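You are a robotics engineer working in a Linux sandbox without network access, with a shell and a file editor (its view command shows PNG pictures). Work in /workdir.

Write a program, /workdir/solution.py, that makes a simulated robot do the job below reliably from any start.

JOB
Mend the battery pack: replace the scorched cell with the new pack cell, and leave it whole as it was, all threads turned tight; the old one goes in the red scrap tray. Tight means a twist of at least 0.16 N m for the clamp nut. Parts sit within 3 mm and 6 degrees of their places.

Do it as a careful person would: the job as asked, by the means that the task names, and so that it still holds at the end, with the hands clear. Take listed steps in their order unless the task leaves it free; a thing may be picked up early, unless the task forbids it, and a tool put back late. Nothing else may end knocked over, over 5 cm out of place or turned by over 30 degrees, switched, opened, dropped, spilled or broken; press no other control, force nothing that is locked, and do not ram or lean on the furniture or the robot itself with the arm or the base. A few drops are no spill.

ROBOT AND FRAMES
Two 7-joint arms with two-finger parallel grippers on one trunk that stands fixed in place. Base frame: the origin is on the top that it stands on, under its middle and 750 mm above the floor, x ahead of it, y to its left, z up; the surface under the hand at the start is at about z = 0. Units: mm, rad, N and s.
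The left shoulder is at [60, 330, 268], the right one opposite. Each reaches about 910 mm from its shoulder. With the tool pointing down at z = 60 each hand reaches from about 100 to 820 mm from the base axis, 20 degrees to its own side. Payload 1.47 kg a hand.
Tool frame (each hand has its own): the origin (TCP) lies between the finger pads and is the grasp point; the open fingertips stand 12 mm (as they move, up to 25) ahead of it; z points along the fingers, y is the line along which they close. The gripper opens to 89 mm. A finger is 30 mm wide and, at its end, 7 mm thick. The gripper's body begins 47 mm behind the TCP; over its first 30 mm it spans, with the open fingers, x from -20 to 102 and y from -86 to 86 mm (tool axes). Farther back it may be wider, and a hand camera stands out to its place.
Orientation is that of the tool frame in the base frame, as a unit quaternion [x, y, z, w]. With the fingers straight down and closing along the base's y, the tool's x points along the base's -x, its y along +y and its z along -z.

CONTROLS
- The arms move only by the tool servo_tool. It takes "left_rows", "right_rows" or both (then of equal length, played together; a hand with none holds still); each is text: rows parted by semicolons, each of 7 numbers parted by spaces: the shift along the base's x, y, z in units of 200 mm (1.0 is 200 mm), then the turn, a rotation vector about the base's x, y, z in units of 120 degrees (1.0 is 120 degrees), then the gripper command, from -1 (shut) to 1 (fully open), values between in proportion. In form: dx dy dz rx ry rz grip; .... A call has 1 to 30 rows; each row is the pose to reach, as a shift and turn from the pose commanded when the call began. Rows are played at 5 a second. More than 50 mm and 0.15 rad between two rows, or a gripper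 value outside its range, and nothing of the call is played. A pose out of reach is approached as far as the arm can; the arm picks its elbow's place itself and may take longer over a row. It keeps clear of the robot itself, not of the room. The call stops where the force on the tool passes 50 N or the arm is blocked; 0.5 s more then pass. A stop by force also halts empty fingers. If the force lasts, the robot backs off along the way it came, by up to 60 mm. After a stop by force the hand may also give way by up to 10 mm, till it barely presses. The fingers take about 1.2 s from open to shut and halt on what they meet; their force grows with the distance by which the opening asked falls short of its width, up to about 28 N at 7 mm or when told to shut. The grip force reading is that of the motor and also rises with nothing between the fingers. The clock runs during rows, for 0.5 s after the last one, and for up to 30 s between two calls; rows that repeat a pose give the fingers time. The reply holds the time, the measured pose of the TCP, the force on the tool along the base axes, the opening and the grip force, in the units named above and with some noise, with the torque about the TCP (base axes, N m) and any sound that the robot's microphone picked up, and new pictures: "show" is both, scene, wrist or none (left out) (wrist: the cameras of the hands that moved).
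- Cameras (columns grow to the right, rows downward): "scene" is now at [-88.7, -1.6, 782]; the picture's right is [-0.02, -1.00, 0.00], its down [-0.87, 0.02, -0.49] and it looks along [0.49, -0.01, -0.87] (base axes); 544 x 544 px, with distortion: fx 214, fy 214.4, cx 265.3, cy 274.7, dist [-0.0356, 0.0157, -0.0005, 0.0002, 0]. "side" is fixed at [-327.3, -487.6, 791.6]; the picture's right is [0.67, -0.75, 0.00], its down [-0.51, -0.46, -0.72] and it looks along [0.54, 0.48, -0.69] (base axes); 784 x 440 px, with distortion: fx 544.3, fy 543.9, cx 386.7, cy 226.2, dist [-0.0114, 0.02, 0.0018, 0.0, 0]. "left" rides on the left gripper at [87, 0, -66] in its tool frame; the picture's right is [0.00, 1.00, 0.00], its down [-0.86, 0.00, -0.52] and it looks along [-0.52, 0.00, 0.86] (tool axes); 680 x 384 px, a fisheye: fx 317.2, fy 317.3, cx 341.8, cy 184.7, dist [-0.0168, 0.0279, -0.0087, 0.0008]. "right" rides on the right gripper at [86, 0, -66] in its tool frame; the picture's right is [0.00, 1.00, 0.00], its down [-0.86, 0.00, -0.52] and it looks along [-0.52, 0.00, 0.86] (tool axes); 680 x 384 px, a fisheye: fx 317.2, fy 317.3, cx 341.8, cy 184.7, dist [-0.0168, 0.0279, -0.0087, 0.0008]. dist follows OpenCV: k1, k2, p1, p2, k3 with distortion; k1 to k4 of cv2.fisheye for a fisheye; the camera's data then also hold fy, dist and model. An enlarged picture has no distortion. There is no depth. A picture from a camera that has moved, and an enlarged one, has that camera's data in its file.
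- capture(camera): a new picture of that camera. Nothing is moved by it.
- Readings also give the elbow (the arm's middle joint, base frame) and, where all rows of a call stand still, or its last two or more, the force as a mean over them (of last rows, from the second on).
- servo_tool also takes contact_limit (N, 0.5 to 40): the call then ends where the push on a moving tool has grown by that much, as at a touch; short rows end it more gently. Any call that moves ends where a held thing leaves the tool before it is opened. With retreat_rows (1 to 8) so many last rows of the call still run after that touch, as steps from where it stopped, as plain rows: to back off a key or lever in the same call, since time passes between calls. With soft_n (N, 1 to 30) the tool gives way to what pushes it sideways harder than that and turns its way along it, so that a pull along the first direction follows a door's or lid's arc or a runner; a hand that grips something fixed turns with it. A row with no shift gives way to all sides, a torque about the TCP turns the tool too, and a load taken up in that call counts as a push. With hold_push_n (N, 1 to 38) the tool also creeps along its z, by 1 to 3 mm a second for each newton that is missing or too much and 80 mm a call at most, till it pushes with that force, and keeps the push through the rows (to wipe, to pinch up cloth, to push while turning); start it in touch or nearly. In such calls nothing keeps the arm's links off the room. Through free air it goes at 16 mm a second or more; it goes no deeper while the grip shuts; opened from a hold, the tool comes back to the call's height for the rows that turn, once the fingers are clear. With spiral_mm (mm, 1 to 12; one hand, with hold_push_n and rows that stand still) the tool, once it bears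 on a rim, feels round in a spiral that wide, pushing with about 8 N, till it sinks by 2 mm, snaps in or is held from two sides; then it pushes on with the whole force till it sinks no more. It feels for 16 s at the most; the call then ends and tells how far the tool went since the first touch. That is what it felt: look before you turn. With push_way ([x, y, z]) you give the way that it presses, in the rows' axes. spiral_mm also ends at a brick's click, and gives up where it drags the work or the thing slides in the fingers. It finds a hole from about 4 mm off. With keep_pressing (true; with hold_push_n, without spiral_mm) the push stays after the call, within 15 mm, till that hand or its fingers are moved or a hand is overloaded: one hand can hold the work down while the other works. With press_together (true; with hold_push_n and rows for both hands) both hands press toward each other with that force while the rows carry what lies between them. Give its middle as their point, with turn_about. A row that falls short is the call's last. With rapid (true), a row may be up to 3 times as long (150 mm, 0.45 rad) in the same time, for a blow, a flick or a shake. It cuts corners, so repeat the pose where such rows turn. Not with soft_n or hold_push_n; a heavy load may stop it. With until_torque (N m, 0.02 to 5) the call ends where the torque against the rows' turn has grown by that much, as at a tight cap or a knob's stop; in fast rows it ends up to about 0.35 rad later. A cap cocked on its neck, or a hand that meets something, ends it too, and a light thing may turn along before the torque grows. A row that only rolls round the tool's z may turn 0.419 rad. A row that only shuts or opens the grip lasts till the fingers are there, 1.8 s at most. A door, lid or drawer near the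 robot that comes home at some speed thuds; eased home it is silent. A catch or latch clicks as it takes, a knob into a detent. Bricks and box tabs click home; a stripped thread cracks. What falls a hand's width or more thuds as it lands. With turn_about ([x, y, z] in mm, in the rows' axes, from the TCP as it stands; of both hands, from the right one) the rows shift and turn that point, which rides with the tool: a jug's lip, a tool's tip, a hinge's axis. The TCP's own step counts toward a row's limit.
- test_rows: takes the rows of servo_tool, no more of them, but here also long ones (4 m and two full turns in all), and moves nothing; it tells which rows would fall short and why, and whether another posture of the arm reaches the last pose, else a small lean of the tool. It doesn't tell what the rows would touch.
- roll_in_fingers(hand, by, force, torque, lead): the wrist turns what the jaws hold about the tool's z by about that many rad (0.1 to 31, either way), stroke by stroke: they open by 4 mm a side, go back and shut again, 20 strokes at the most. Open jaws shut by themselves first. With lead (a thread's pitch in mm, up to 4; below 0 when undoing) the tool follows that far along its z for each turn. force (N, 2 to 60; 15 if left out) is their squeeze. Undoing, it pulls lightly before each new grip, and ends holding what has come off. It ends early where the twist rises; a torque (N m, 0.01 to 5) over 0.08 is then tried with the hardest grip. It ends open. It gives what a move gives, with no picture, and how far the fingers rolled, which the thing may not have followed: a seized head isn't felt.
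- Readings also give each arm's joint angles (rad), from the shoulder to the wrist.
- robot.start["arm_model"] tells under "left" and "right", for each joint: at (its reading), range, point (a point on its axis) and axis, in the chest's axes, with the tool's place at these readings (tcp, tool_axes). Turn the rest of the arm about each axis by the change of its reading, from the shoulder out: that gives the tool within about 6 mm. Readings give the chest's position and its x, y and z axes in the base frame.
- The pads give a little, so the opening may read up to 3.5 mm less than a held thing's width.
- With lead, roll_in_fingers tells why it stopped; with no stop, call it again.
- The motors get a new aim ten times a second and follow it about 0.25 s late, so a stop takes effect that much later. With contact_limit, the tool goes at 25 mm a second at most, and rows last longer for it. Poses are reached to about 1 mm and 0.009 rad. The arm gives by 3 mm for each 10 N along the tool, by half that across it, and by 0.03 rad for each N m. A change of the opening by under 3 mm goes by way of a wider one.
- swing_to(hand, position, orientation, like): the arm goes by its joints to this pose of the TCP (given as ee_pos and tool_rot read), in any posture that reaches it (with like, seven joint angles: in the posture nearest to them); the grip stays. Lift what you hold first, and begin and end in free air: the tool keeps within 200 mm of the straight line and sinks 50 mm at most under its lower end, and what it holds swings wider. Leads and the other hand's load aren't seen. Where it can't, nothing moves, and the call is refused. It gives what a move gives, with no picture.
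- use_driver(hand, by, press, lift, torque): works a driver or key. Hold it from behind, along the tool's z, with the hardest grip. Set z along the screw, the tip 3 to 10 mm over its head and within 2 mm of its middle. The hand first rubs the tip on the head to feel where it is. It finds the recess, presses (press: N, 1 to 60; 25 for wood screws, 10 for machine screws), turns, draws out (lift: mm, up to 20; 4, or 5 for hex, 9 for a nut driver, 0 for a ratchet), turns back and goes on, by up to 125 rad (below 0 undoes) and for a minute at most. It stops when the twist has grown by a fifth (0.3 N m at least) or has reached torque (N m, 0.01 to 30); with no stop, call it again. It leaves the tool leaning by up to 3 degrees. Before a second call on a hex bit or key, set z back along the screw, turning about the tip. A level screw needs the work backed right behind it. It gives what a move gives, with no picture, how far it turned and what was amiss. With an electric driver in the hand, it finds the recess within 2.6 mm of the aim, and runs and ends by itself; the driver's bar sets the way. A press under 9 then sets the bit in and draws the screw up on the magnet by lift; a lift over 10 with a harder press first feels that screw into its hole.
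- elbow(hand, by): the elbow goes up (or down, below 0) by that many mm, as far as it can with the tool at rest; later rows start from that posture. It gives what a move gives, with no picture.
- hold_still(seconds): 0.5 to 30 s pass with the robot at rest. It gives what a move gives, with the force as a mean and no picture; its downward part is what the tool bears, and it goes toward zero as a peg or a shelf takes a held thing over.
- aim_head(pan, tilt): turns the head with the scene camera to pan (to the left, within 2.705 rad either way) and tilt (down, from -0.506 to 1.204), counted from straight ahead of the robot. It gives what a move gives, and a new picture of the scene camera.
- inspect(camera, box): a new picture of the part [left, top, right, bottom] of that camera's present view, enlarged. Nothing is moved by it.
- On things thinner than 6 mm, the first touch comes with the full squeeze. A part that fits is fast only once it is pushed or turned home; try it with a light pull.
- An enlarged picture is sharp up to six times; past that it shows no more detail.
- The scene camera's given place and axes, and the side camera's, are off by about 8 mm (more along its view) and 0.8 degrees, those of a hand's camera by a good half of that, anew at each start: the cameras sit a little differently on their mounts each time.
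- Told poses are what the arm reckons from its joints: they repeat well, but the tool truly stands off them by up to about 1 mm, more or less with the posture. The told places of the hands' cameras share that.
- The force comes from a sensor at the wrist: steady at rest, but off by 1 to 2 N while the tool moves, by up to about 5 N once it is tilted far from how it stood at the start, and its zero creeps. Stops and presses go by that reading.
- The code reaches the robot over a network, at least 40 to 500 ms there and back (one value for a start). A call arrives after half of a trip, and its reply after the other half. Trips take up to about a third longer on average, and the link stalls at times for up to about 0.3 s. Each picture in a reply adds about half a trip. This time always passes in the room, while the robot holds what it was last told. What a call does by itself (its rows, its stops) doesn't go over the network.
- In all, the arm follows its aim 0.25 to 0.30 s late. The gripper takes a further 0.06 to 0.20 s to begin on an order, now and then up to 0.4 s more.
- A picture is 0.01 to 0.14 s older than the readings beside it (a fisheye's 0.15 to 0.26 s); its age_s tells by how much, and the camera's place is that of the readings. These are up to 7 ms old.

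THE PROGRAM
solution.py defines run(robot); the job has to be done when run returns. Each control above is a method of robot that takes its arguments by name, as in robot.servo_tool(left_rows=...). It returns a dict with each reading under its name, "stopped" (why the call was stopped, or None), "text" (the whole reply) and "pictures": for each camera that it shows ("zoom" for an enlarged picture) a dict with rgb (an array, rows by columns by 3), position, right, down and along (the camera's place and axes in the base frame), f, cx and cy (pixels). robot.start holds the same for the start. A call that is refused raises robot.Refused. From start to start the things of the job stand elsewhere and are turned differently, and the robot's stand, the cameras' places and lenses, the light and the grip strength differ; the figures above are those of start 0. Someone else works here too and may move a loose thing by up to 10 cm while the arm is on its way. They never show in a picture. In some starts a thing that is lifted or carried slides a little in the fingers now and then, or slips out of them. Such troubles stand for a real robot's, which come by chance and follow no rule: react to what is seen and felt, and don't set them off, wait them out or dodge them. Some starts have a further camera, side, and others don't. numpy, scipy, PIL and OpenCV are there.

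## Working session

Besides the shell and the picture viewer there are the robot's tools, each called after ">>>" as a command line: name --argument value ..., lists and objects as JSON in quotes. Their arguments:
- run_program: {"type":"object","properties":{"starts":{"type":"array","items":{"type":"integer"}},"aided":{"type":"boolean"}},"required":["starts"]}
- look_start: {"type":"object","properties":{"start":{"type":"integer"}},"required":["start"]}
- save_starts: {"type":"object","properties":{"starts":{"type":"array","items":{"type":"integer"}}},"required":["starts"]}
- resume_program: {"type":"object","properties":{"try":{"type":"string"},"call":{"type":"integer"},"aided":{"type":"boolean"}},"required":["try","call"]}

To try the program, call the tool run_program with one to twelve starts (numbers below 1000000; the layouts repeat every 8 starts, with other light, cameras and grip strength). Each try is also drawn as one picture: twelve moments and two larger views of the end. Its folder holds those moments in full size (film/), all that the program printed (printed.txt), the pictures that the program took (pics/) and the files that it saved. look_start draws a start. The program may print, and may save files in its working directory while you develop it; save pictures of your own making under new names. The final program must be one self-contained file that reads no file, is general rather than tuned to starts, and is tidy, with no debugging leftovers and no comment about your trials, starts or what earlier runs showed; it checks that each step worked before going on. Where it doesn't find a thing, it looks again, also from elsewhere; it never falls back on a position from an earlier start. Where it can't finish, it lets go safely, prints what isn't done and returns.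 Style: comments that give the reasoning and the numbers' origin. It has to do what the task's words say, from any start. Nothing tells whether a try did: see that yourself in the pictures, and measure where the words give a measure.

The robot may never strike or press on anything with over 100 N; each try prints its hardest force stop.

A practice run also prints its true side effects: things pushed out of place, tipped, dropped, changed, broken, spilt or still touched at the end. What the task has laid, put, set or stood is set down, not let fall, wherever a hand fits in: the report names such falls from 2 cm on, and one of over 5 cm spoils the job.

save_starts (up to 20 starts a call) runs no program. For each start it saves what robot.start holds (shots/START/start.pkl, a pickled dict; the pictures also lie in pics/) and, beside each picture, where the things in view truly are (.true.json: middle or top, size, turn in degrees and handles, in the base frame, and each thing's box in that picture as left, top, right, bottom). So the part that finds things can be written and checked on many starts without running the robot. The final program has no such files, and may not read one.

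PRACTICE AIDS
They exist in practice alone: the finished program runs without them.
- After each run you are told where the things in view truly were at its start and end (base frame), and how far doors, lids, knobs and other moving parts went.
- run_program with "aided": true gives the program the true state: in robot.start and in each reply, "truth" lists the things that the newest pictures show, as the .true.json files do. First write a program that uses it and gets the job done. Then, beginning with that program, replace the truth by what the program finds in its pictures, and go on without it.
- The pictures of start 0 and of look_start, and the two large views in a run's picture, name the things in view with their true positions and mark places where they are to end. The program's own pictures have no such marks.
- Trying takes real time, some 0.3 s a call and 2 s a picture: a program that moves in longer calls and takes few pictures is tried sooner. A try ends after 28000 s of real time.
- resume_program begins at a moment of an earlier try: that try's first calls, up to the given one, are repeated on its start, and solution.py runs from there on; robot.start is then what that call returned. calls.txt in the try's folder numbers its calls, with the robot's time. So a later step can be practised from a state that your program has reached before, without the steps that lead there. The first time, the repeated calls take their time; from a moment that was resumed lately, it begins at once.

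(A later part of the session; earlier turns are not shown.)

```bash
cd /workdir && ls && cat src/a_parts.py src/b_sight.py
```

```text
a1.py
build.sh
col.py
dbg.py
dev.sh
e.py
e1.py
e2.py
fix.pkl
fix5.pkl
geo.py
kin.py
lg.sh
lib0.py
m.png
m2.png
meas.py
mont.py
off.py
ortho.py
pics
pr.sh
qplot.py
rep.py
runs
shots
sol.py
solution.py
src
start0
summ.py
t1.py
t1b.py
t2.py
t3.py
t4.py
t5.py
t6.py
t7.py
t8.py
t9.py
x1.py
x2.py
x3.py
x4.py
"""Mend the battery pack.

The pack is a stack on two threaded posts: four cells in a spacer, then a bus
bar, a pad, a board and a lid, clamped by two nuts. The program takes the nuts
and the plates off and parks them on free table, stands the scorched cell in the
red tray, puts the new one in its place and builds the stack up again.

Each thing is looked at just before it is touched and measured again in the
fingers before it is fitted, since things may be moved, slide or slip out.
Lengths are in mm and angles in rad, in the base frame unless said otherwise.
"""
import itertools
from collections import namedtuple

import cv2
import numpy as np
from scipy.optimize import least_squares
from scipy.spatial.transform import Rotation

UP = np.array([0.0, 0.0, 1.0])
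DEG = np.pi / 180


class Stuck(Exception):
    """The job cannot go on."""


class Misfit(Exception):
    """A step has not worked, but may with a new look and a new grip."""


class Lost(Misfit):
    """A part has left the fingers before its time and has to be looked for."""

    def __init__(self, thing, how):
        super().__init__(f'the {thing.name} {how}')
        self.thing = thing


def wrap(angle, period=2 * np.pi):
    return (angle + period / 2) % period - period / 2


def at(place, z):
    return np.array([place[0], place[1], z], float)


def towards(heading):
    return np.array([np.cos(heading), np.sin(heading), 0.0])


def apart(a, b):
    return float(np.hypot(a[0] - b[0], a[1] - b[1]))


# ------------------------------------------------------------------ the parts

class Shape(namedtuple('Shape', 'length width corner')):
    """A rectangle with round corners; a disc where all of it is corner."""

    def distance(self, x, y):
        """Signed distance from the outline, negative inside."""
        a = np.abs(x) - self.length / 2 + self.corner
        b = np.abs(y) - self.width / 2 + self.corner
        outside = np.hypot(np.maximum(a, 0), np.maximum(b, 0))
        return outside + np.minimum(np.maximum(a, b), 0) - self.corner

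    def outline(self):
        """Points round the outline, and the outward direction at each."""
        half = np.array([self.length / 2 - self.corner, self.width / 2 - self.corner, 0])
        normals = [towards(a) for a in np.arange(7.5, 360, 15) * DEG]
        cores = [np.sign(n) * half for n in normals]
        for along, across, spacing in ((0, 1, 5), (1, 0, 2)):
            for s in np.linspace(-1, 1, int(2 * half[along] / spacing)):
                for side in (-1, 1):
                    normals.append(side * np.eye(3)[across])
                    cores.append((normals[-1] + s * np.eye(3)[along]) * half)
        return np.array(cores) + self.corner * np.array(normals), np.array(normals)


def disc(diameter):
    return Shape(diameter, diameter, diameter / 2)


# A thing's pose is (x, y, z, heading, pitch, roll): the middle of its top face
# and the turn of its long axis. It is described to the cameras in two ways.
# A Patch serves the rough search: at height z the colour fills the band `has`
# and is missing from the band `lacks` (distances from the shape's outline).
# A Rim serves the exact fit: the outline of a face of that colour at (x, z),
# with an upright wall of the same colour reaching `wall` below it.
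Patch = namedtuple('Patch', 'colour shape z has lacks', defaults=(0, (-99, 0), (1, 7)))
Rim = namedtuple('Rim', 'colour shape wall x z', defaults=(0, 0, 0))


class Thing:
    def __init__(self, name, shape, height, patches=(), rims=(), seat=None, station=0.0):
        self.name, self.shape, self.height = name, shape, height
        self.patches, self.rims = patches, rims
        self.round = shape.length == shape.width
        self.seat = seat                # height of its top when it is in the pack
        self.station = station          # its place along the pack
        self.in_pack = seat is not None
        self.pose = None                # where it was last seen or put

    def covers(self, place, margin=0):
        return self.shape.distance(*turn_of(self.pose).inv().apply(place[:3] - self.pose[:3])[:2]) < margin


# Sizes and heights are measured on the parts themselves.
POST = 64.0                             # from the pack's middle to a post
POST_TOP = 118.0
CELL_TOP = 75.0
SPACER_TOP = 64.0
BASE_TOP = 10.0
CELL_STATIONS = (-39.0, -13.0, 13.0, 39.0)
PITCH = 1.0                             # of the posts' thread
TRAY_FLOOR = 4.0
CELL_CAP = disc(14.2)                   # the white end of a sound cell, 1.3 mm under its pole
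NUT_RIM = Rim('dark', disc(25.6), 8.5, z=-0.5)


def plate(name, colour, shape, height, seat):
    return Thing(name, shape, height, [Patch(colour, shape)], [Rim(colour, shape, 6)], seat)


def make_plates():
    """The plates from the lowest up. The board is known by its green print."""
    green = Shape(100.5, 28.2, 0.5)
    return [plate('bus bar', 'orange', Shape(146, 18, 4), 6, 81),
            plate('pressure pad', 'red', Shape(146, 26, 6), 8, 89),
            Thing('protection board', Shape(146, 34, 7), 8, [Patch('green', green)],
                  [Rim('green', green, z=0.5)], 97),
            plate('lid', 'blue', Shape(150, 40, 6), 10, 107)]


def make_nut(name, station):
    # Seen aslant, the wall widens the black blot by up to 5 mm.
    patch = Patch('dark', disc(26), -5, (-99, 0), (5, 10))
    return Thing(name, disc(26), 15, [patch], [NUT_RIM], 122, station)


def make_new_cell():
    patches = [Patch('orange', CELL_CAP, -1, (0, 2), (-99, -1)),
               Patch('orange', disc(18), -58, (-99, -2), (3, 9))]
    rims = [Rim('pale', CELL_CAP, z=-1.3), Rim('orange', disc(18), 63, z=-1.3)]
    cell = Thing('new cell', disc(18), 65, patches, rims, 75)
    cell.in_pack = False
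    return cell


def make_scorched_cell():
    patches = [Patch('dark', disc(18), z, (-99, -1), (2, 8)) for z in (-2, -60)]
    return Thing('scorched cell', disc(18), 65, patches, [Rim('dark', disc(18), 62, z=-2)], 75)


def make_spacer():
    shape = Shape(146, 34, 6)
    patches = [Patch('light', shape, 0, (-6, 0)), Patch('orange', Shape(96, 18, 9), 6)]
    rims = [Rim('light', shape, 8)] + [Rim('pale', CELL_CAP, 0, x, 9.7) for x in CELL_STATIONS]
    return Thing('spacer', shape, 8, patches, rims, SPACER_TOP)


def make_frame():
    """The rest of the pack, which only has to be kept clear of."""
    return [Thing('base', Shape(170, 90, 8), 20, seat=20),
            Thing('cells', Shape(96, 18, 9), 65, seat=75),
            *(Thing('post', disc(6), 110, seat=POST_TOP, station=x) for x in (-POST, POST))]


def make_tray():
    shape = Shape(130, 76, 8)
    return Thing('red tray', shape, 26, [Patch('red', shape, -8)], [Rim('red', shape, 20)])


def make_drawing():
    """The lid as the leaflet shows it from above; it tells where the leaflet stands."""
    shape = Shape(104, 28, 4)
    return Thing('leaflet', shape, 43, [Patch('blue', shape), Patch('dark', shape, 0, (3, 10), (-99, -3))])


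# -------------------------------------------------------------------- seeing

# Hue (degrees), saturation and value of each colour, once the picture is scaled
# so that the table is white with value 1. Hue hardly changes with the light.
COLOURS = {'red': ((-15, 13), (0.4, 1), (0.08, 9)),
           'orange': ((15, 55), (0.35, 1), (0.15, 9)),
           'green': ((105, 170), (0.25, 1), (0.05, 9)),
           'blue': ((205, 235), (0.45, 1), (0.15, 9)),
           'pale': ((-60, 300), (0, 0.3), (0.15, 9)),
           'table': ((-60, 300), (0, 0.2), (0.42, 9))}


class View:
    """A picture and the camera that took it.

    `fix` is how the camera truly sits on its mount: a turn and a shift in its
    own axes. `white` is taken from the picture unless it is given.
    """

    def __init__(self, picture, fix=np.zeros(6), white=None):
        self.lens = picture
        rgb = picture['rgb'].astype(np.float32)
        self.white = self.white_of(rgb) if white is None else white
        self.rgb = cv2.GaussianBlur(rgb / self.white, (0, 0), 0.7)
        self.hsv = cv2.cvtColor(self.rgb, cv2.COLOR_RGB2HSV)
        self.hsv[..., 0] = (self.hsv[..., 0] + 60) % 360 - 60
        self.masks = {}
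        self.correct(fix)

    @staticmethod
    def white_of(rgb):
        """The table, the leaflet and the arms are the palest things in any wide view."""
        pixels = rgb[::3, ::3].reshape(-1, 3)
        pixels = pixels[pixels.max(1) < 250]
        paleness = pixels.min(1)
        low, high = np.percentile(paleness, [75, 95])
        return np.maximum(np.median(pixels[(paleness >= low) & (paleness <= high)], 0), 1)

    def correct(self, fix):
        told = np.array([self.lens[k] for k in ('right', 'down', 'along')], float).T
        self.axes = told @ Rotation.from_rotvec(fix[:3]).as_matrix()
        self.origin = np.array(self.lens['position']) + told @ fix[3:]

    def project(self, points):
        lens = self.lens
        q = (points - self.origin) @ self.axes
        xy = q[..., :2] / np.maximum(q[..., 2:], 1e-3)
        r = np.maximum(np.linalg.norm(xy, axis=-1, keepdims=True), 1e-9)
        if lens.get('model') == 'fisheye':
            t = np.arctan(r)
            xy = xy * t / r * np.polyval([*lens['dist'][::-1], 1], t * t)
        elif lens.get('dist') is not None:
            xy = xy * (1 + lens['dist'][0] * r ** 2 + lens['dist'][1] * r ** 4)
        return xy * [lens['f'], lens.get('fy', lens['f'])] + [lens['cx'], lens['cy']]

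    def mask(self, colour):
        """How far each pixel has the colour. Sheen and shade leave dark and light a matter of degree."""
        if colour not in self.masks:
            if colour in COLOURS:
                low, high = np.array(COLOURS[colour]).T
                mask = ((self.hsv >= low) & (self.hsv <= high)).all(-1)
            else:
                dark = np.clip(-np.log(self.hsv[..., 2] / 1.3 + 1e-6) / 2, 0, 1.2)
                mask = dark if colour == 'dark' else 1 - dark
            self.masks[colour] = mask.astype(np.float32)
        return self.masks[colour]

    @staticmethod
    def read(image, pixels, outside=0.0):
        pixels = np.clip(pixels, -9, 9999).astype(np.float32)
        return cv2.remap(image, pixels, None, cv2.INTER_LINEAR, borderValue=[outside] * 3)

    def from_above(self, colour, centre, z, span, step, outside=0.0):
        """Where the level z shows that colour: a map by (x, y) round `centre`, and its places."""
        ticks = np.arange(-round(span / step), round(span / step) + 1) * step
        places = np.stack(np.meshgrid(centre[0] + ticks, centre[1] + ticks, z, indexing='ij'), -1)[:, :, 0]
        return self.read(self.mask(colour), self.project(places), outside), places

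    def share(self, colour, centre, radius):
        """How much of a level square round that point shows the colour."""
        return float(self.from_above(colour, centre, centre[2], radius, radius / 6)[0].mean())

    def paleness(self, centre, radius):
        """The mean of the weakest colour channel over such a square: 1 for white."""
        places = self.from_above('pale', centre, centre[2], radius, radius / 6)[1]
        return float(self.read(self.rgb, self.project(places)).min(-1).mean())


def rough_poses(view, thing, centre, z, span, count=3):
    """The likeliest level poses of a thing with its top at z, within `span` of `centre`."""
    step = 1.0 if thing.shape.width < 20 and thing.round else 2.0
    size = int((thing.shape.length / 2 + 16) / step)
    x, y = np.mgrid[-size:size + 1, -size:size + 1] * step
    maps = [view.from_above(p.colour, centre, z + p.z, span + size * step, step) for p in thing.patches]
    headings = [0.0] if thing.round else np.arange(0, 180, 4) * DEG
    scores = []
    for heading in headings:
        c, s = np.cos(heading), np.sin(heading)
        score = 0
        for patch, (colour_map, _) in zip(thing.patches, maps):
            d = patch.shape.distance(c * x + s * y, c * y - s * x)
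            has, lacks = ((d > low) & (d <= high) for low, high in (patch.has, patch.lacks))
            score += cv2.filter2D(colour_map, -1, has / has.sum() - lacks / lacks.sum())
        scores.append(score[size:-size, size:-size] / len(maps))
    scores, places = np.array(scores), maps[0][1][size:-size, size:-size]
    poses = []
    while len(poses) < count and scores.max() > 0.3:
        k, i, j = np.unravel_index(scores.argmax(), scores.shape)
        poses.append(np.array([*places[i, j, :2], z, headings[k], 0, 0]))
        scores[:, np.linalg.norm(places - places[i, j], axis=-1) < thing.shape.length / 2 + 12] = 0
    return poses


def turn_of(pose):
    return Rotation.from_euler('ZYX', pose[3:6])


class Outline:
    """The rims of a thing as points that can be matched with a picture's edges."""

    def __init__(self, rims):
        parts = [(rim, *rim.shape.outline()) for rim in rims]
        self.points = np.vstack([points + [rim.x, 0, rim.z] for rim, points, _ in parts])
        self.normals = np.vstack([normals for _, _, normals in parts])
        self.walls = np.concatenate([[rim.wall] * len(points) for rim, points, _ in parts])
        self.colours = np.concatenate([[rim.colour] * len(points) for rim, points, _ in parts])

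    def match(self, view, pose, reach):
        """Looks across the outline, `reach` mm either way, for the edge of the face.

        Returns the matched points (in the thing's frame), their edges in the
        picture, and the edges' normals in mm per pixel.
        """
        turn = turn_of(pose)
        # Where a wall faces the camera, the colour ends at its foot.
        eye = turn.inv().apply(view.origin - pose[:3])
        facing = np.sum((eye - self.points) * self.normals, 1) > 0
        local = self.points - np.outer(self.walls * facing, UP)
        world = turn.apply(local) + pose[:3]
        pixels = view.project(world)
        tangent = view.project(world + 0.1 * turn.apply(np.cross(UP, self.normals))) - pixels
        normal = tangent[:, ::-1] * [-1, 1] / (np.linalg.norm(tangent, axis=1, keepdims=True) + 1e-12)
        normal *= np.sign(np.sum(normal * (view.project(world + turn.apply(self.normals)) - pixels), 1))[:, None]
        scale = view.lens['f'] / np.linalg.norm(world - view.origin, axis=1)

        offsets = np.outer(np.maximum(reach * scale, 3.5), np.linspace(-1, 1, 33))
        lines = pixels[:, None] + offsets[..., None] * normal[:, None]
        # The root evens out the contrast of lit and shaded edges.
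        profile = np.sqrt(view.read(view.rgb, lines))
        slope = np.linalg.norm(profile[:, 4:] - profile[:, :-4], axis=-1)
        aside = (np.maximum(scale, 2.5)[:, None] * normal)[:, None]
        ends = np.zeros(offsets.shape, bool)
        for colour in set(self.colours):
            own = self.colours == colour
            within, beyond = (view.read(view.mask(colour), (lines + side * aside)[own]) for side in (-1, 1))
            ends[own] = (within > 0.3) & (beyond < within - 0.08)
        # Stacked parts give edges close together: the face's own is the first clear one from within.
        middle = slope[:, 1:-1]
        peaks = (middle >= slope[:, :-2]) & (middle > slope[:, 2:]) & ends[:, 3:-3]
        peaks &= middle > np.maximum(0.45 * np.where(peaks, middle, 0).max(1, keepdims=True), 0.015)
        rows, k = np.arange(len(local)), peaks.argmax(1)
        before, top, after = (slope[rows, k + i] for i in range(3))
        between = (before - after) / np.minimum(2 * (before - 2 * top + after), -1e-9)
        edges = pixels + normal * (offsets[rows, k + 3] + between * offsets[:, 17])[:, None]
        seen = ((lines >= 0) & (lines <= np.array(view.rgb.shape[1::-1]) - 1)).all((1, 2))
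        good = seen & peaks.any(1)
        return local[good], edges[good], (normal / scale[:, None])[good]


def adjust(sightings, guess, spread, reaches=(6, 4, 2.5, 1.5, 1.5)):
    """Changes the numbers in `guess` until the outlines lie on the pictures' edges.

    `sightings(numbers)` lists (view, outline, pose); `spread` is how far each
    number may be off, 0 if it is known. Returns the numbers and the share of the
    outlines that then has an edge within 0.5 mm (or within 0.7 pixels).
    """
    numbers, spread = np.array(guess, float), np.array(spread, float)
    free = np.flatnonzero(spread)
    for reach in reaches:
        matches = [outline.match(view, pose, reach) for view, outline, pose in sightings(numbers)]

        def misfit(values):
            return np.concatenate([
                np.sum((view.project(turn_of(pose).apply(local) + pose[:3]) - edges) * normals, 1)
                for (view, _, pose), (local, edges, normals) in zip(sightings(values), matches)])

        error = misfit(numbers)
        slopes = np.array([misfit(numbers + 1e-3 * spread * np.eye(len(spread))[i]) - error for i in free]).T * 1e3
        strayed, change = (numbers - guess)[free] / spread[free], np.zeros(len(free))
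        # Least squares in which stray edges count less and less. Neighbouring
        # points err together, so each counts as if it were good to 0.7 mm only.
        for tolerance in reach / np.array([2, 4, 8]):
            weight = 2 / (1 + ((error + slopes @ change) / tolerance) ** 2)
            change = -np.linalg.solve((slopes.T * weight) @ slopes + np.eye(len(free)),
                                      (slopes.T * weight) @ error + strayed)
        numbers[free] += change * spread[free]
    pixel = np.concatenate([np.linalg.norm(normals, axis=1) for _, _, normals in matches])
    close = np.abs(misfit(numbers)) < np.maximum(0.5, 0.7 * pixel)
    return numbers, close.sum() / sum(len(outline.points) for _, outline, _ in sightings(numbers))


def fit_pose(view, rims, guess, spread, **options):
    outline = Outline(rims)
    return adjust(lambda pose: [(view, outline, pose)], guess, spread, **options)


def best_fit(view, rims, guesses, spread):
    """The pose that fits best from any of the guesses, and how well it fits."""
    return max((fit_pose(view, rims, guess, spread) for guess in guesses), key=lambda fit: fit[1])


def mounting(views, poses, outline, z):
    """The camera's fix by which its views of one thing at height z agree.

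    `poses` are what each view shows by itself. Returns the thing's true pose,
    the fix, and how well the two fit the views.
    """
    def pixels(view, pose):
        return view.project(turn_of(pose).apply(outline.points) + pose[:3]).ravel()

    def sightings(numbers):
        for view in views:
            view.correct(numbers[6:])
        return [(view, outline, numbers[:6]) for view in views]

    def misfit(change):
        expected = [pixels(view, pose) for view, _, pose in sightings(guess + change * spread)]
        return np.r_[0.2 * (np.concatenate(expected) - seen), change]

    seen = np.concatenate([pixels(view, pose) for view, pose in zip(views, poses)])
    guess = np.r_[at(poses[-1], z), poses[-1][3], np.zeros(8)]
    spread = np.array([10, 10, 0, 0.1, 0, 0] + [0.008] * 3 + [4] * 3)
    guess = guess + least_squares(misfit, np.zeros(12)).x * spread
    numbers, quality = adjust(sightings, guess, spread, reaches=(2, 1.5, 1.5))
    return numbers[:6], numbers[6:], quality
```

```bash
cd /workdir && cat src/c_arm.py src/d_room.py
```

```text
# -------------------------------------------------------------------- moving

FINGERTIP = 25.0                        # nearly shut fingers end this far ahead of the TCP
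FINGER_HALF = 15.0                      # half a finger's width
ROLL_RANGE = 168 * DEG                  # of the wrist, either way from the arm's bearing


class Stance(namedtuple('Stance', 'x y z heading lean opening')):
    """A pose of the hand, and the gap between its fingers.

    `heading` is where the camera stands out to. A `lean` below 0 tilts the wrist
    that way too, about the line along which the fingers close.
    """

    @property
    def point(self):
        return np.array(self[:3])

    def raised(self, by):
        return self._replace(z=self.z + by)


def attitude(stances):
    heading, lean = np.asarray(stances).T[3:5]
    return Rotation.from_euler('ZXY', np.transpose([heading, np.full_like(lean, np.pi), lean]))


# How a thing sits in the fingers: its place in the tool frame, its heading less
# the hand's, and the lean of the hand at which it is level.
Hold = namedtuple('Hold', 'offset twist lean')


class Arm:
    def __init__(self, robot, side):
        self.robot, self.side = robot, side
        self.shoulder = np.array([60.0, 330.0 if side == 'left' else -330.0, 268.0])
        # Straight ahead of the shoulder and higher than all that stands on the table.
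        self.rest = Stance(330.0, self.shoulder[1], 400.0, 0.0, 0.0, 60.0)
        self.fix = np.zeros(6)          # see View
        self.load = self.hold = None
        self.read(robot.start, 0.0)
        self.aim, self.aim_turn = self.stance, self.turn
        self.idle_force = self.idle_twist = 0.0

    def read(self, reply, heading):
        def reading(name):
            return reply.get(f'{self.side}_{name}')

        self.turn = Rotation.from_quat(reading('tool_rot'))
        x, y, z = self.turn.as_matrix().T
        heading += wrap(np.arctan2(y[0], -y[1]) - heading)
        self.stance = Stance(*reading('ee_pos'), heading, np.arctan2(x[2], -z[2]), reading('gripper_width'))
        self.force = (reading('mean force') or reading('force'))[2]
        self.twist = reading('torque')[2]
        # Left to itself, the elbow creeps round the shoulder until a joint is at its end.
        self.wound_up = abs(reading('joint angles')[0]) > 2 or abs(reading('joint angles')[2]) > 1.5

    def bearing(self, place):
        return np.arctan2(place[1] - self.shoulder[1], place[0] - self.shoulder[0])

    def easiest(self, heading, place, period=2 * np.pi):
        """Of the headings that do the same, the one with the least roll of the wrist."""
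        return self.bearing(place) + wrap(heading - self.bearing(place), period)

    def lift_to_reach(self, stances, margin):
        """How much higher each stance has to be for the arm to take it.

        By the arm's model the wrist lies 247 mm behind the TCP and 76 mm off the
        tool's axis. The elbow lets it come 155 to 580 mm from the shoulder.
        """
        axis = attitude(stances).apply(UP)
        flange = stances[:, :3] - 247 * axis - self.shoulder
        outward = flange * [1, 1, 0]
        outward -= axis * np.sum(outward * axis, 1, keepdims=True)
        wrist = flange - 76 * outward / np.linalg.norm(outward, axis=1, keepdims=True)
        spare = (155 + margin) ** 2 - wrist[:, 0] ** 2 - wrist[:, 1] ** 2
        lift = np.where(spare > 0, np.sqrt(np.abs(spare)) - wrist[:, 2], -np.inf)
        overwound = np.abs(stances[:, 3] - self.bearing(stances.T)) > ROLL_RANGE
        return np.where(overwound | (np.linalg.norm(wrist, axis=1) > 580), 9999, lift)

    def body(self, stances):
        """Points on the underside of the hand, and of its load unless it is open, for each stance."""
        load = None if stances[:, 5].all() else self.load
        gap = (load.shape.width if load else stances[:, 5].max()) / 2
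        # From the fingertips back: x from and to, y from and to (both ways), z.
        boxes = [(-15, 15, gap, gap + 9, FINGERTIP), (-15, 15, gap, gap + 13, 8), (-15, 15, gap, gap + 24, -21),
                 (-25, 25, 0, 52 + 0.8 * gap, -42), (73, 109, 0, 22, -67), (-55, 55, 0, 55, -85)]
        points = np.array([(x, side * y, z) for x0, x1, y0, y1, z in boxes for x in np.linspace(x0, x1, 3)
                           for y in np.linspace(y0, y1, 3) for side in (-1, 1)])
        if load:
            foot = load.shape.outline()[0][::3] - load.height * UP
            level = attitude(Stance(0, 0, 0, -self.hold.twist, self.hold.lean, 0))
            points = np.vstack([points, self.hold.offset + level.inv().apply(foot)])
        return stances[:, None, :3] + points @ attitude(stances).inv().as_matrix()

    def unwind(self):
        """Brings the arm to rest in a posture with the elbow up and the wrist mid-range."""
        self.move(self.aim._replace(z=max(self.aim.z, self.rest.z)), strict=False)
        self.read(self.robot.swing_to(hand=self.side, position=list(self.rest[:3]),
                                      orientation=attitude(self.rest).as_quat().tolist(),
                                      like=[0, -0.8, 0, 2.3, 0, 1.5, 0]), 0.0)
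        self.aim, self.aim_turn = self.stance._replace(opening=self.aim.opening), self.turn

    def move(self, *ways, step=35, pause=0, strict=True, **options):
        """Goes straight from stance to stance. Tells whether a limit in `options` ended it."""
        rows, last = [], np.array(self.aim)
        for way in map(np.array, ways):
            shift, turn = np.linalg.norm((way - last)[:3]), np.hypot(*(way - last)[3:5])
            # A row may turn by 0.15 rad, or by 0.419 if it only rolls the hand.
            rolls = bool(rows) and shift < 1 and way[4] == last[4] == 0
            count = int(max(shift / step, turn / (0.4 if rolls else 0.13))) + 1
            rows += [Stance(*row[:5], 0 if self.load else way[5]) for row in np.linspace(last, way, count + 1)[1:]]
            last = way
        rows += rows[-1:] * pause
        for first in range(0, len(rows), 30):
            stopped, miss = self.play(rows[first:first + 30], options)
            if stopped and options:
                return True
            if stopped or (miss > 8 and strict):
                raise Misfit(f'the {self.side} arm did not get where it was sent')
        return False

    def as_rows(self, stances):
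        """The stances as the robot takes them: shifts and turns from its present aim."""
        def numbers(row):
            turn = (attitude(row) * self.aim_turn.inv()).as_rotvec()
            if abs(turn[2] - (row.heading - self.aim.heading)) > np.pi:
                turn *= 1 - 2 * np.pi / np.linalg.norm(turn)
            return [*(row.point - self.aim.point) / 200, *turn / (120 * DEG), np.clip(row.opening / 44.5 - 1, -1, 1)]

        return {f'{self.side}_rows': ';'.join(' '.join(f'{n:.5f}' for n in numbers(row)) for row in stances)}

    def reaches(self, stances):
        """Asks the robot, which also knows how near the hand may come to its own column."""
        return 'fall short' not in self.robot.test_rows(**self.as_rows(stances))['text']

    def play(self, rows, options):
        reply = self.robot.servo_tool(**self.as_rows(rows), **options)
        end = rows[-1]
        self.read(reply, (rows[0].heading + end.heading) / 2 if reply['stopped'] else end.heading)
        # A turn counts by what it does to the end of a plate.
        miss = max(np.linalg.norm(self.stance.point - end.point), 75 * (self.turn * attitude(end).inv()).magnitude())
        self.aim, self.aim_turn = end, attitude(end)
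        if reply['stopped'] or miss > 2.5:
            self.forget_aim()
        if self.load and self.stance.opening < self.load.shape.width - 6:
            self.load.pose, lost, self.load = self.load_pose(), self.load, None
            raise Lost(lost, 'slipped out of the fingers')
        return reply['stopped'], miss

    def forget_aim(self):
        """Rows count from the robot's aim; after a stop that is where the hand stands."""
        self.aim, self.aim_turn = self.stance._replace(opening=self.aim.opening), self.turn

    def settle(self, stance):
        """Takes a stance in free air as exactly as the arm can, and notes the sensor's zero."""
        self.move(stance, pause=2)
        if np.linalg.norm(self.stance.point - stance.point) > 0.6:
            self.forget_aim()
            self.move(stance, pause=2)
        self.idle_force, self.idle_twist = self.force, self.twist

    def feel(self, stance, force=3, step=3):
        """Goes slowly towards a stance; tells whether the hand met something."""
        return self.move(stance, step=step, contact_limit=force)

    def press(self, force, **options):
        """Lets the hand sink until it bears down with that force."""
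        self.move(self.aim, pause=8, strict=False, hold_push_n=force, push_way=[0, 0, -1], **options)
        self.forget_aim()

    def lift_out(self, height, pull):
        """Lifts what is gripped, unless that takes more than `pull`: the pack tips at 4 N and lifts at 6 to 9."""
        start = self.aim
        for rise in (2, 5, height):
            self.move(start.raised(rise), step=8, pause=3, strict=False)
            if self.idle_force - self.force > pull:
                self.move(start, step=4, strict=False)
                return False
        return True

    def set_opening(self, opening):
        self.move(self.aim._replace(opening=opening))

    def grasp(self, thing):
        self.set_opening(0)
        # The pads give by up to 3.5 mm.
        if not -4 < self.stance.opening - thing.shape.width < 3:
            raise Misfit(f'the fingers did not close on the {thing.name}')
        self.take_over(thing)

    def take_over(self, thing):
        self.load, thing.in_pack = thing, False
        self.note_hold(thing.pose)

    def release(self):
        thing, self.load.pose, self.load = self.load, self.load_pose(), None
        self.set_opening(thing.shape.width + 8)

    def note_hold(self, pose):
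        twist = 0.0 if self.load.round else wrap(pose[3] - self.stance.heading)
        self.hold = Hold(self.turn.inv().apply(pose[:3] - self.stance.point), twist, self.aim.lean + pose[4])

    def load_pose(self):
        return np.array([*self.stance.point + self.turn.apply(self.hold.offset),
                         self.stance.heading + self.hold.twist, self.hold.lean - self.aim.lean, 0])

    def stance_for(self, pose):
        """The stance that brings the load, level, to this pose."""
        stance = Stance(0, 0, 0, self.easiest(pose[3] - self.hold.twist, pose), self.hold.lean, 0)
        return Stance(*pose[:3] - attitude(stance).apply(self.hold.offset), *stance[3:])

    def look(self):
        return View(self.robot.capture(camera=self.side)['pictures'][self.side], self.fix)

    def zoom(self, view, thing, pose):
        """An enlarged view of the thing, which is sharper than the wide one."""
        ring = 1.1 * thing.shape.outline()[0] + 12 * thing.shape.outline()[1]
        pixels = view.project(turn_of(pose).apply(np.vstack([ring, ring - thing.height * UP])) + pose[:3])
        frame = np.array(view.rgb.shape[1::-1])
        size = np.clip(np.ptp(pixels, axis=0).max(), 120, frame.min())
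        corner = np.clip((pixels.min(0) + pixels.max(0) - size) / 2, 0, frame - size)
        reply = self.robot.inspect(camera=self.side, box=[int(v) for v in (*corner, *corner + size)])
        return View(reply['pictures']['zoom'], self.fix, view.white)


# ------------------------------------------------------------- keeping clear

CLUTTER = 120.0                         # height allowed for things that the program does not know


class Room:
    """What stands on the table, as a height over each place."""

    def __init__(self, arms, things):
        self.things = things
        # The robot's own parts as (shape, pose): the camera mast's foot, bracket
        # and pole, and the arms' columns.
        self.blocks = [(disc(104), (0, 0, 70, 0)), (Shape(130, 54, 5), (8, 0, 110, 0)), (disc(40), (-25, 0, 800, 0)),
                       *((disc(126), (*arm.shoulder[:2], 340, 0)) for arm in arms)]
        self.drawing = None             # place of the drawing on the leaflet
        self.surveys = {}               # a wide view of the table from each arm

    def height(self, points, margin, ignore=None):
        x, y = points[..., 0], points[..., 1]
        # The leaflet faces the robot. It is 420 wide and 193 deep, and its face
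        # rises by 2 in 1 to 265. Its foot's middle is 26 nearer than the drawing
        # and 100 to the left of it.
        depth, aside = x - (self.drawing[0] - 26) + margin, y - (self.drawing[1] + 100)
        height = np.clip(2 * depth, 0, 265) * ((np.abs(aside) < 210 + margin) & (depth < 193 + 2 * margin))
        known = [(t.shape, t.pose) for t in self.things if t.pose is not None and t is not ignore]
        for shape, pose in self.blocks + known:
            (c, s, _), u, v = towards(pose[3]), x - pose[0], y - pose[1]
            height = np.maximum(height, pose[2] * (shape.distance(c * u + s * v, c * v - s * u) < margin))
        return height

    def bare(self, points):
        """Whether the table under these points was empty in the survey of their side."""
        def seen(view):
            pixels = view.project(points * [1, 1, 0]).reshape(-1, points.shape[-2], 2)
            return view.read(view.mask('table'), pixels).reshape(points.shape[:-1]) > 0.5

        return np.where(points[..., 1] > 0, seen(self.surveys['left']), seen(self.surveys['right']))

    def lift(self, arm, stances, margin, ignore=None):
        """How much higher each stance has to be, to be in reach and clear of all that is known."""
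        stances = np.array(stances, float).reshape(-1, 6)
        body = arm.body(stances)
        overlap = self.height(body, margin, ignore or arm.load) - body[..., 2]
        return np.maximum(overlap.max(1), arm.lift_to_reach(stances, margin))

    def risk(self, stances):
        """How deep the camera, which stands out farthest, dips into where unknown things may be."""
        stances = np.array(stances, float)
        housing = np.array([(x, y, -67) for x in (75, 100, 125) for y in (-36, -18, 0, 18, 36)])
        points = stances[:, None, :3] + housing @ attitude(stances).inv().as_matrix()
        unknown = ~self.bare(points) & (self.height(points, 10) == 0)
        return (np.maximum(CLUTTER + 10 - points[..., 2], 0) * unknown).mean(1)

    def route(self, arm, goal):
        """The stances of a low way to the goal, straight or with one bend."""
        start, end = np.array(arm.aim), np.array(goal)
        middle, far = (start + end) / 2, apart(start, end) > 40
        bends = [middle]
        if far:
            bends += [np.r_[middle[:2] + (dx, dy), middle[2:]]
                      for dx in range(-120, 121, 30) for dy in range(-120, 121, 60)]
        options = []
        for bend in bends:
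            way = np.vstack([np.linspace(start, bend, 10), np.linspace(bend, end, 10)])
            way[:, 2] = 0
            z = self.lift(arm, way, 12 if far else 3).max() + 8
            if far:
                z = max(z, CLUTTER + 8 - arm.body(way)[..., 2].min())
            z = max(z, min(start[2], end[2]))
            options.append((z + 0.1 * (apart(start, bend) + apart(bend, end)), z, bend))
        _, z, bend = min(options, key=lambda option: option[0])
        if z > 450:
            raise Misfit(f'there is no way for the {arm.side} hand')
        return [Stance(*s[:2], max(s[2], z), *s[3:]) for s in (start, bend, end)] + [goal]

    def parking_place(self, arm):
        """A pose for the load on empty table, where the upright hand can take it again."""
        thing, shape = arm.load, arm.load.shape
        places = [arm.shoulder + (dx, dy, 0) for dx in range(150, 500, 12) for dy in range(-360, 361, 12)]
        places.sort(key=lambda place: apart(place, arm.shoulder))
        headings = np.sign(arm.shoulder[1]) * np.array([-90, 0, 90]) * DEG
        for margin in (28, 20, 14):
            u, v = np.meshgrid(np.linspace(-1, 1, 15) * (shape.length / 2 + 12),
                               np.linspace(-1, 1, 7) * (shape.width / 2 + margin))
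            for place, heading in itertools.product(places, headings):
                pose = np.array([*place[:2], thing.height, heading + arm.hold.twist, 0, 0])
                ground = pose[:3] + np.outer(u, towards(heading)) + np.outer(v, towards(heading + np.pi / 2))
                if not self.bare(ground).all() or self.height(ground, 5, thing).any():
                    continue
                stances = [arm.stance_for(pose).raised(8),
                           Stance(*place[:2], max(thing.height, 25) + 8, heading, 0, shape.width + 16)]
                if not self.risk(stances).any() and all(self.lift(arm, s, margin - 12) <= 0 for s in stances):
                    return pose
        raise Stuck(f'there is no free place for the {thing.name}')
```

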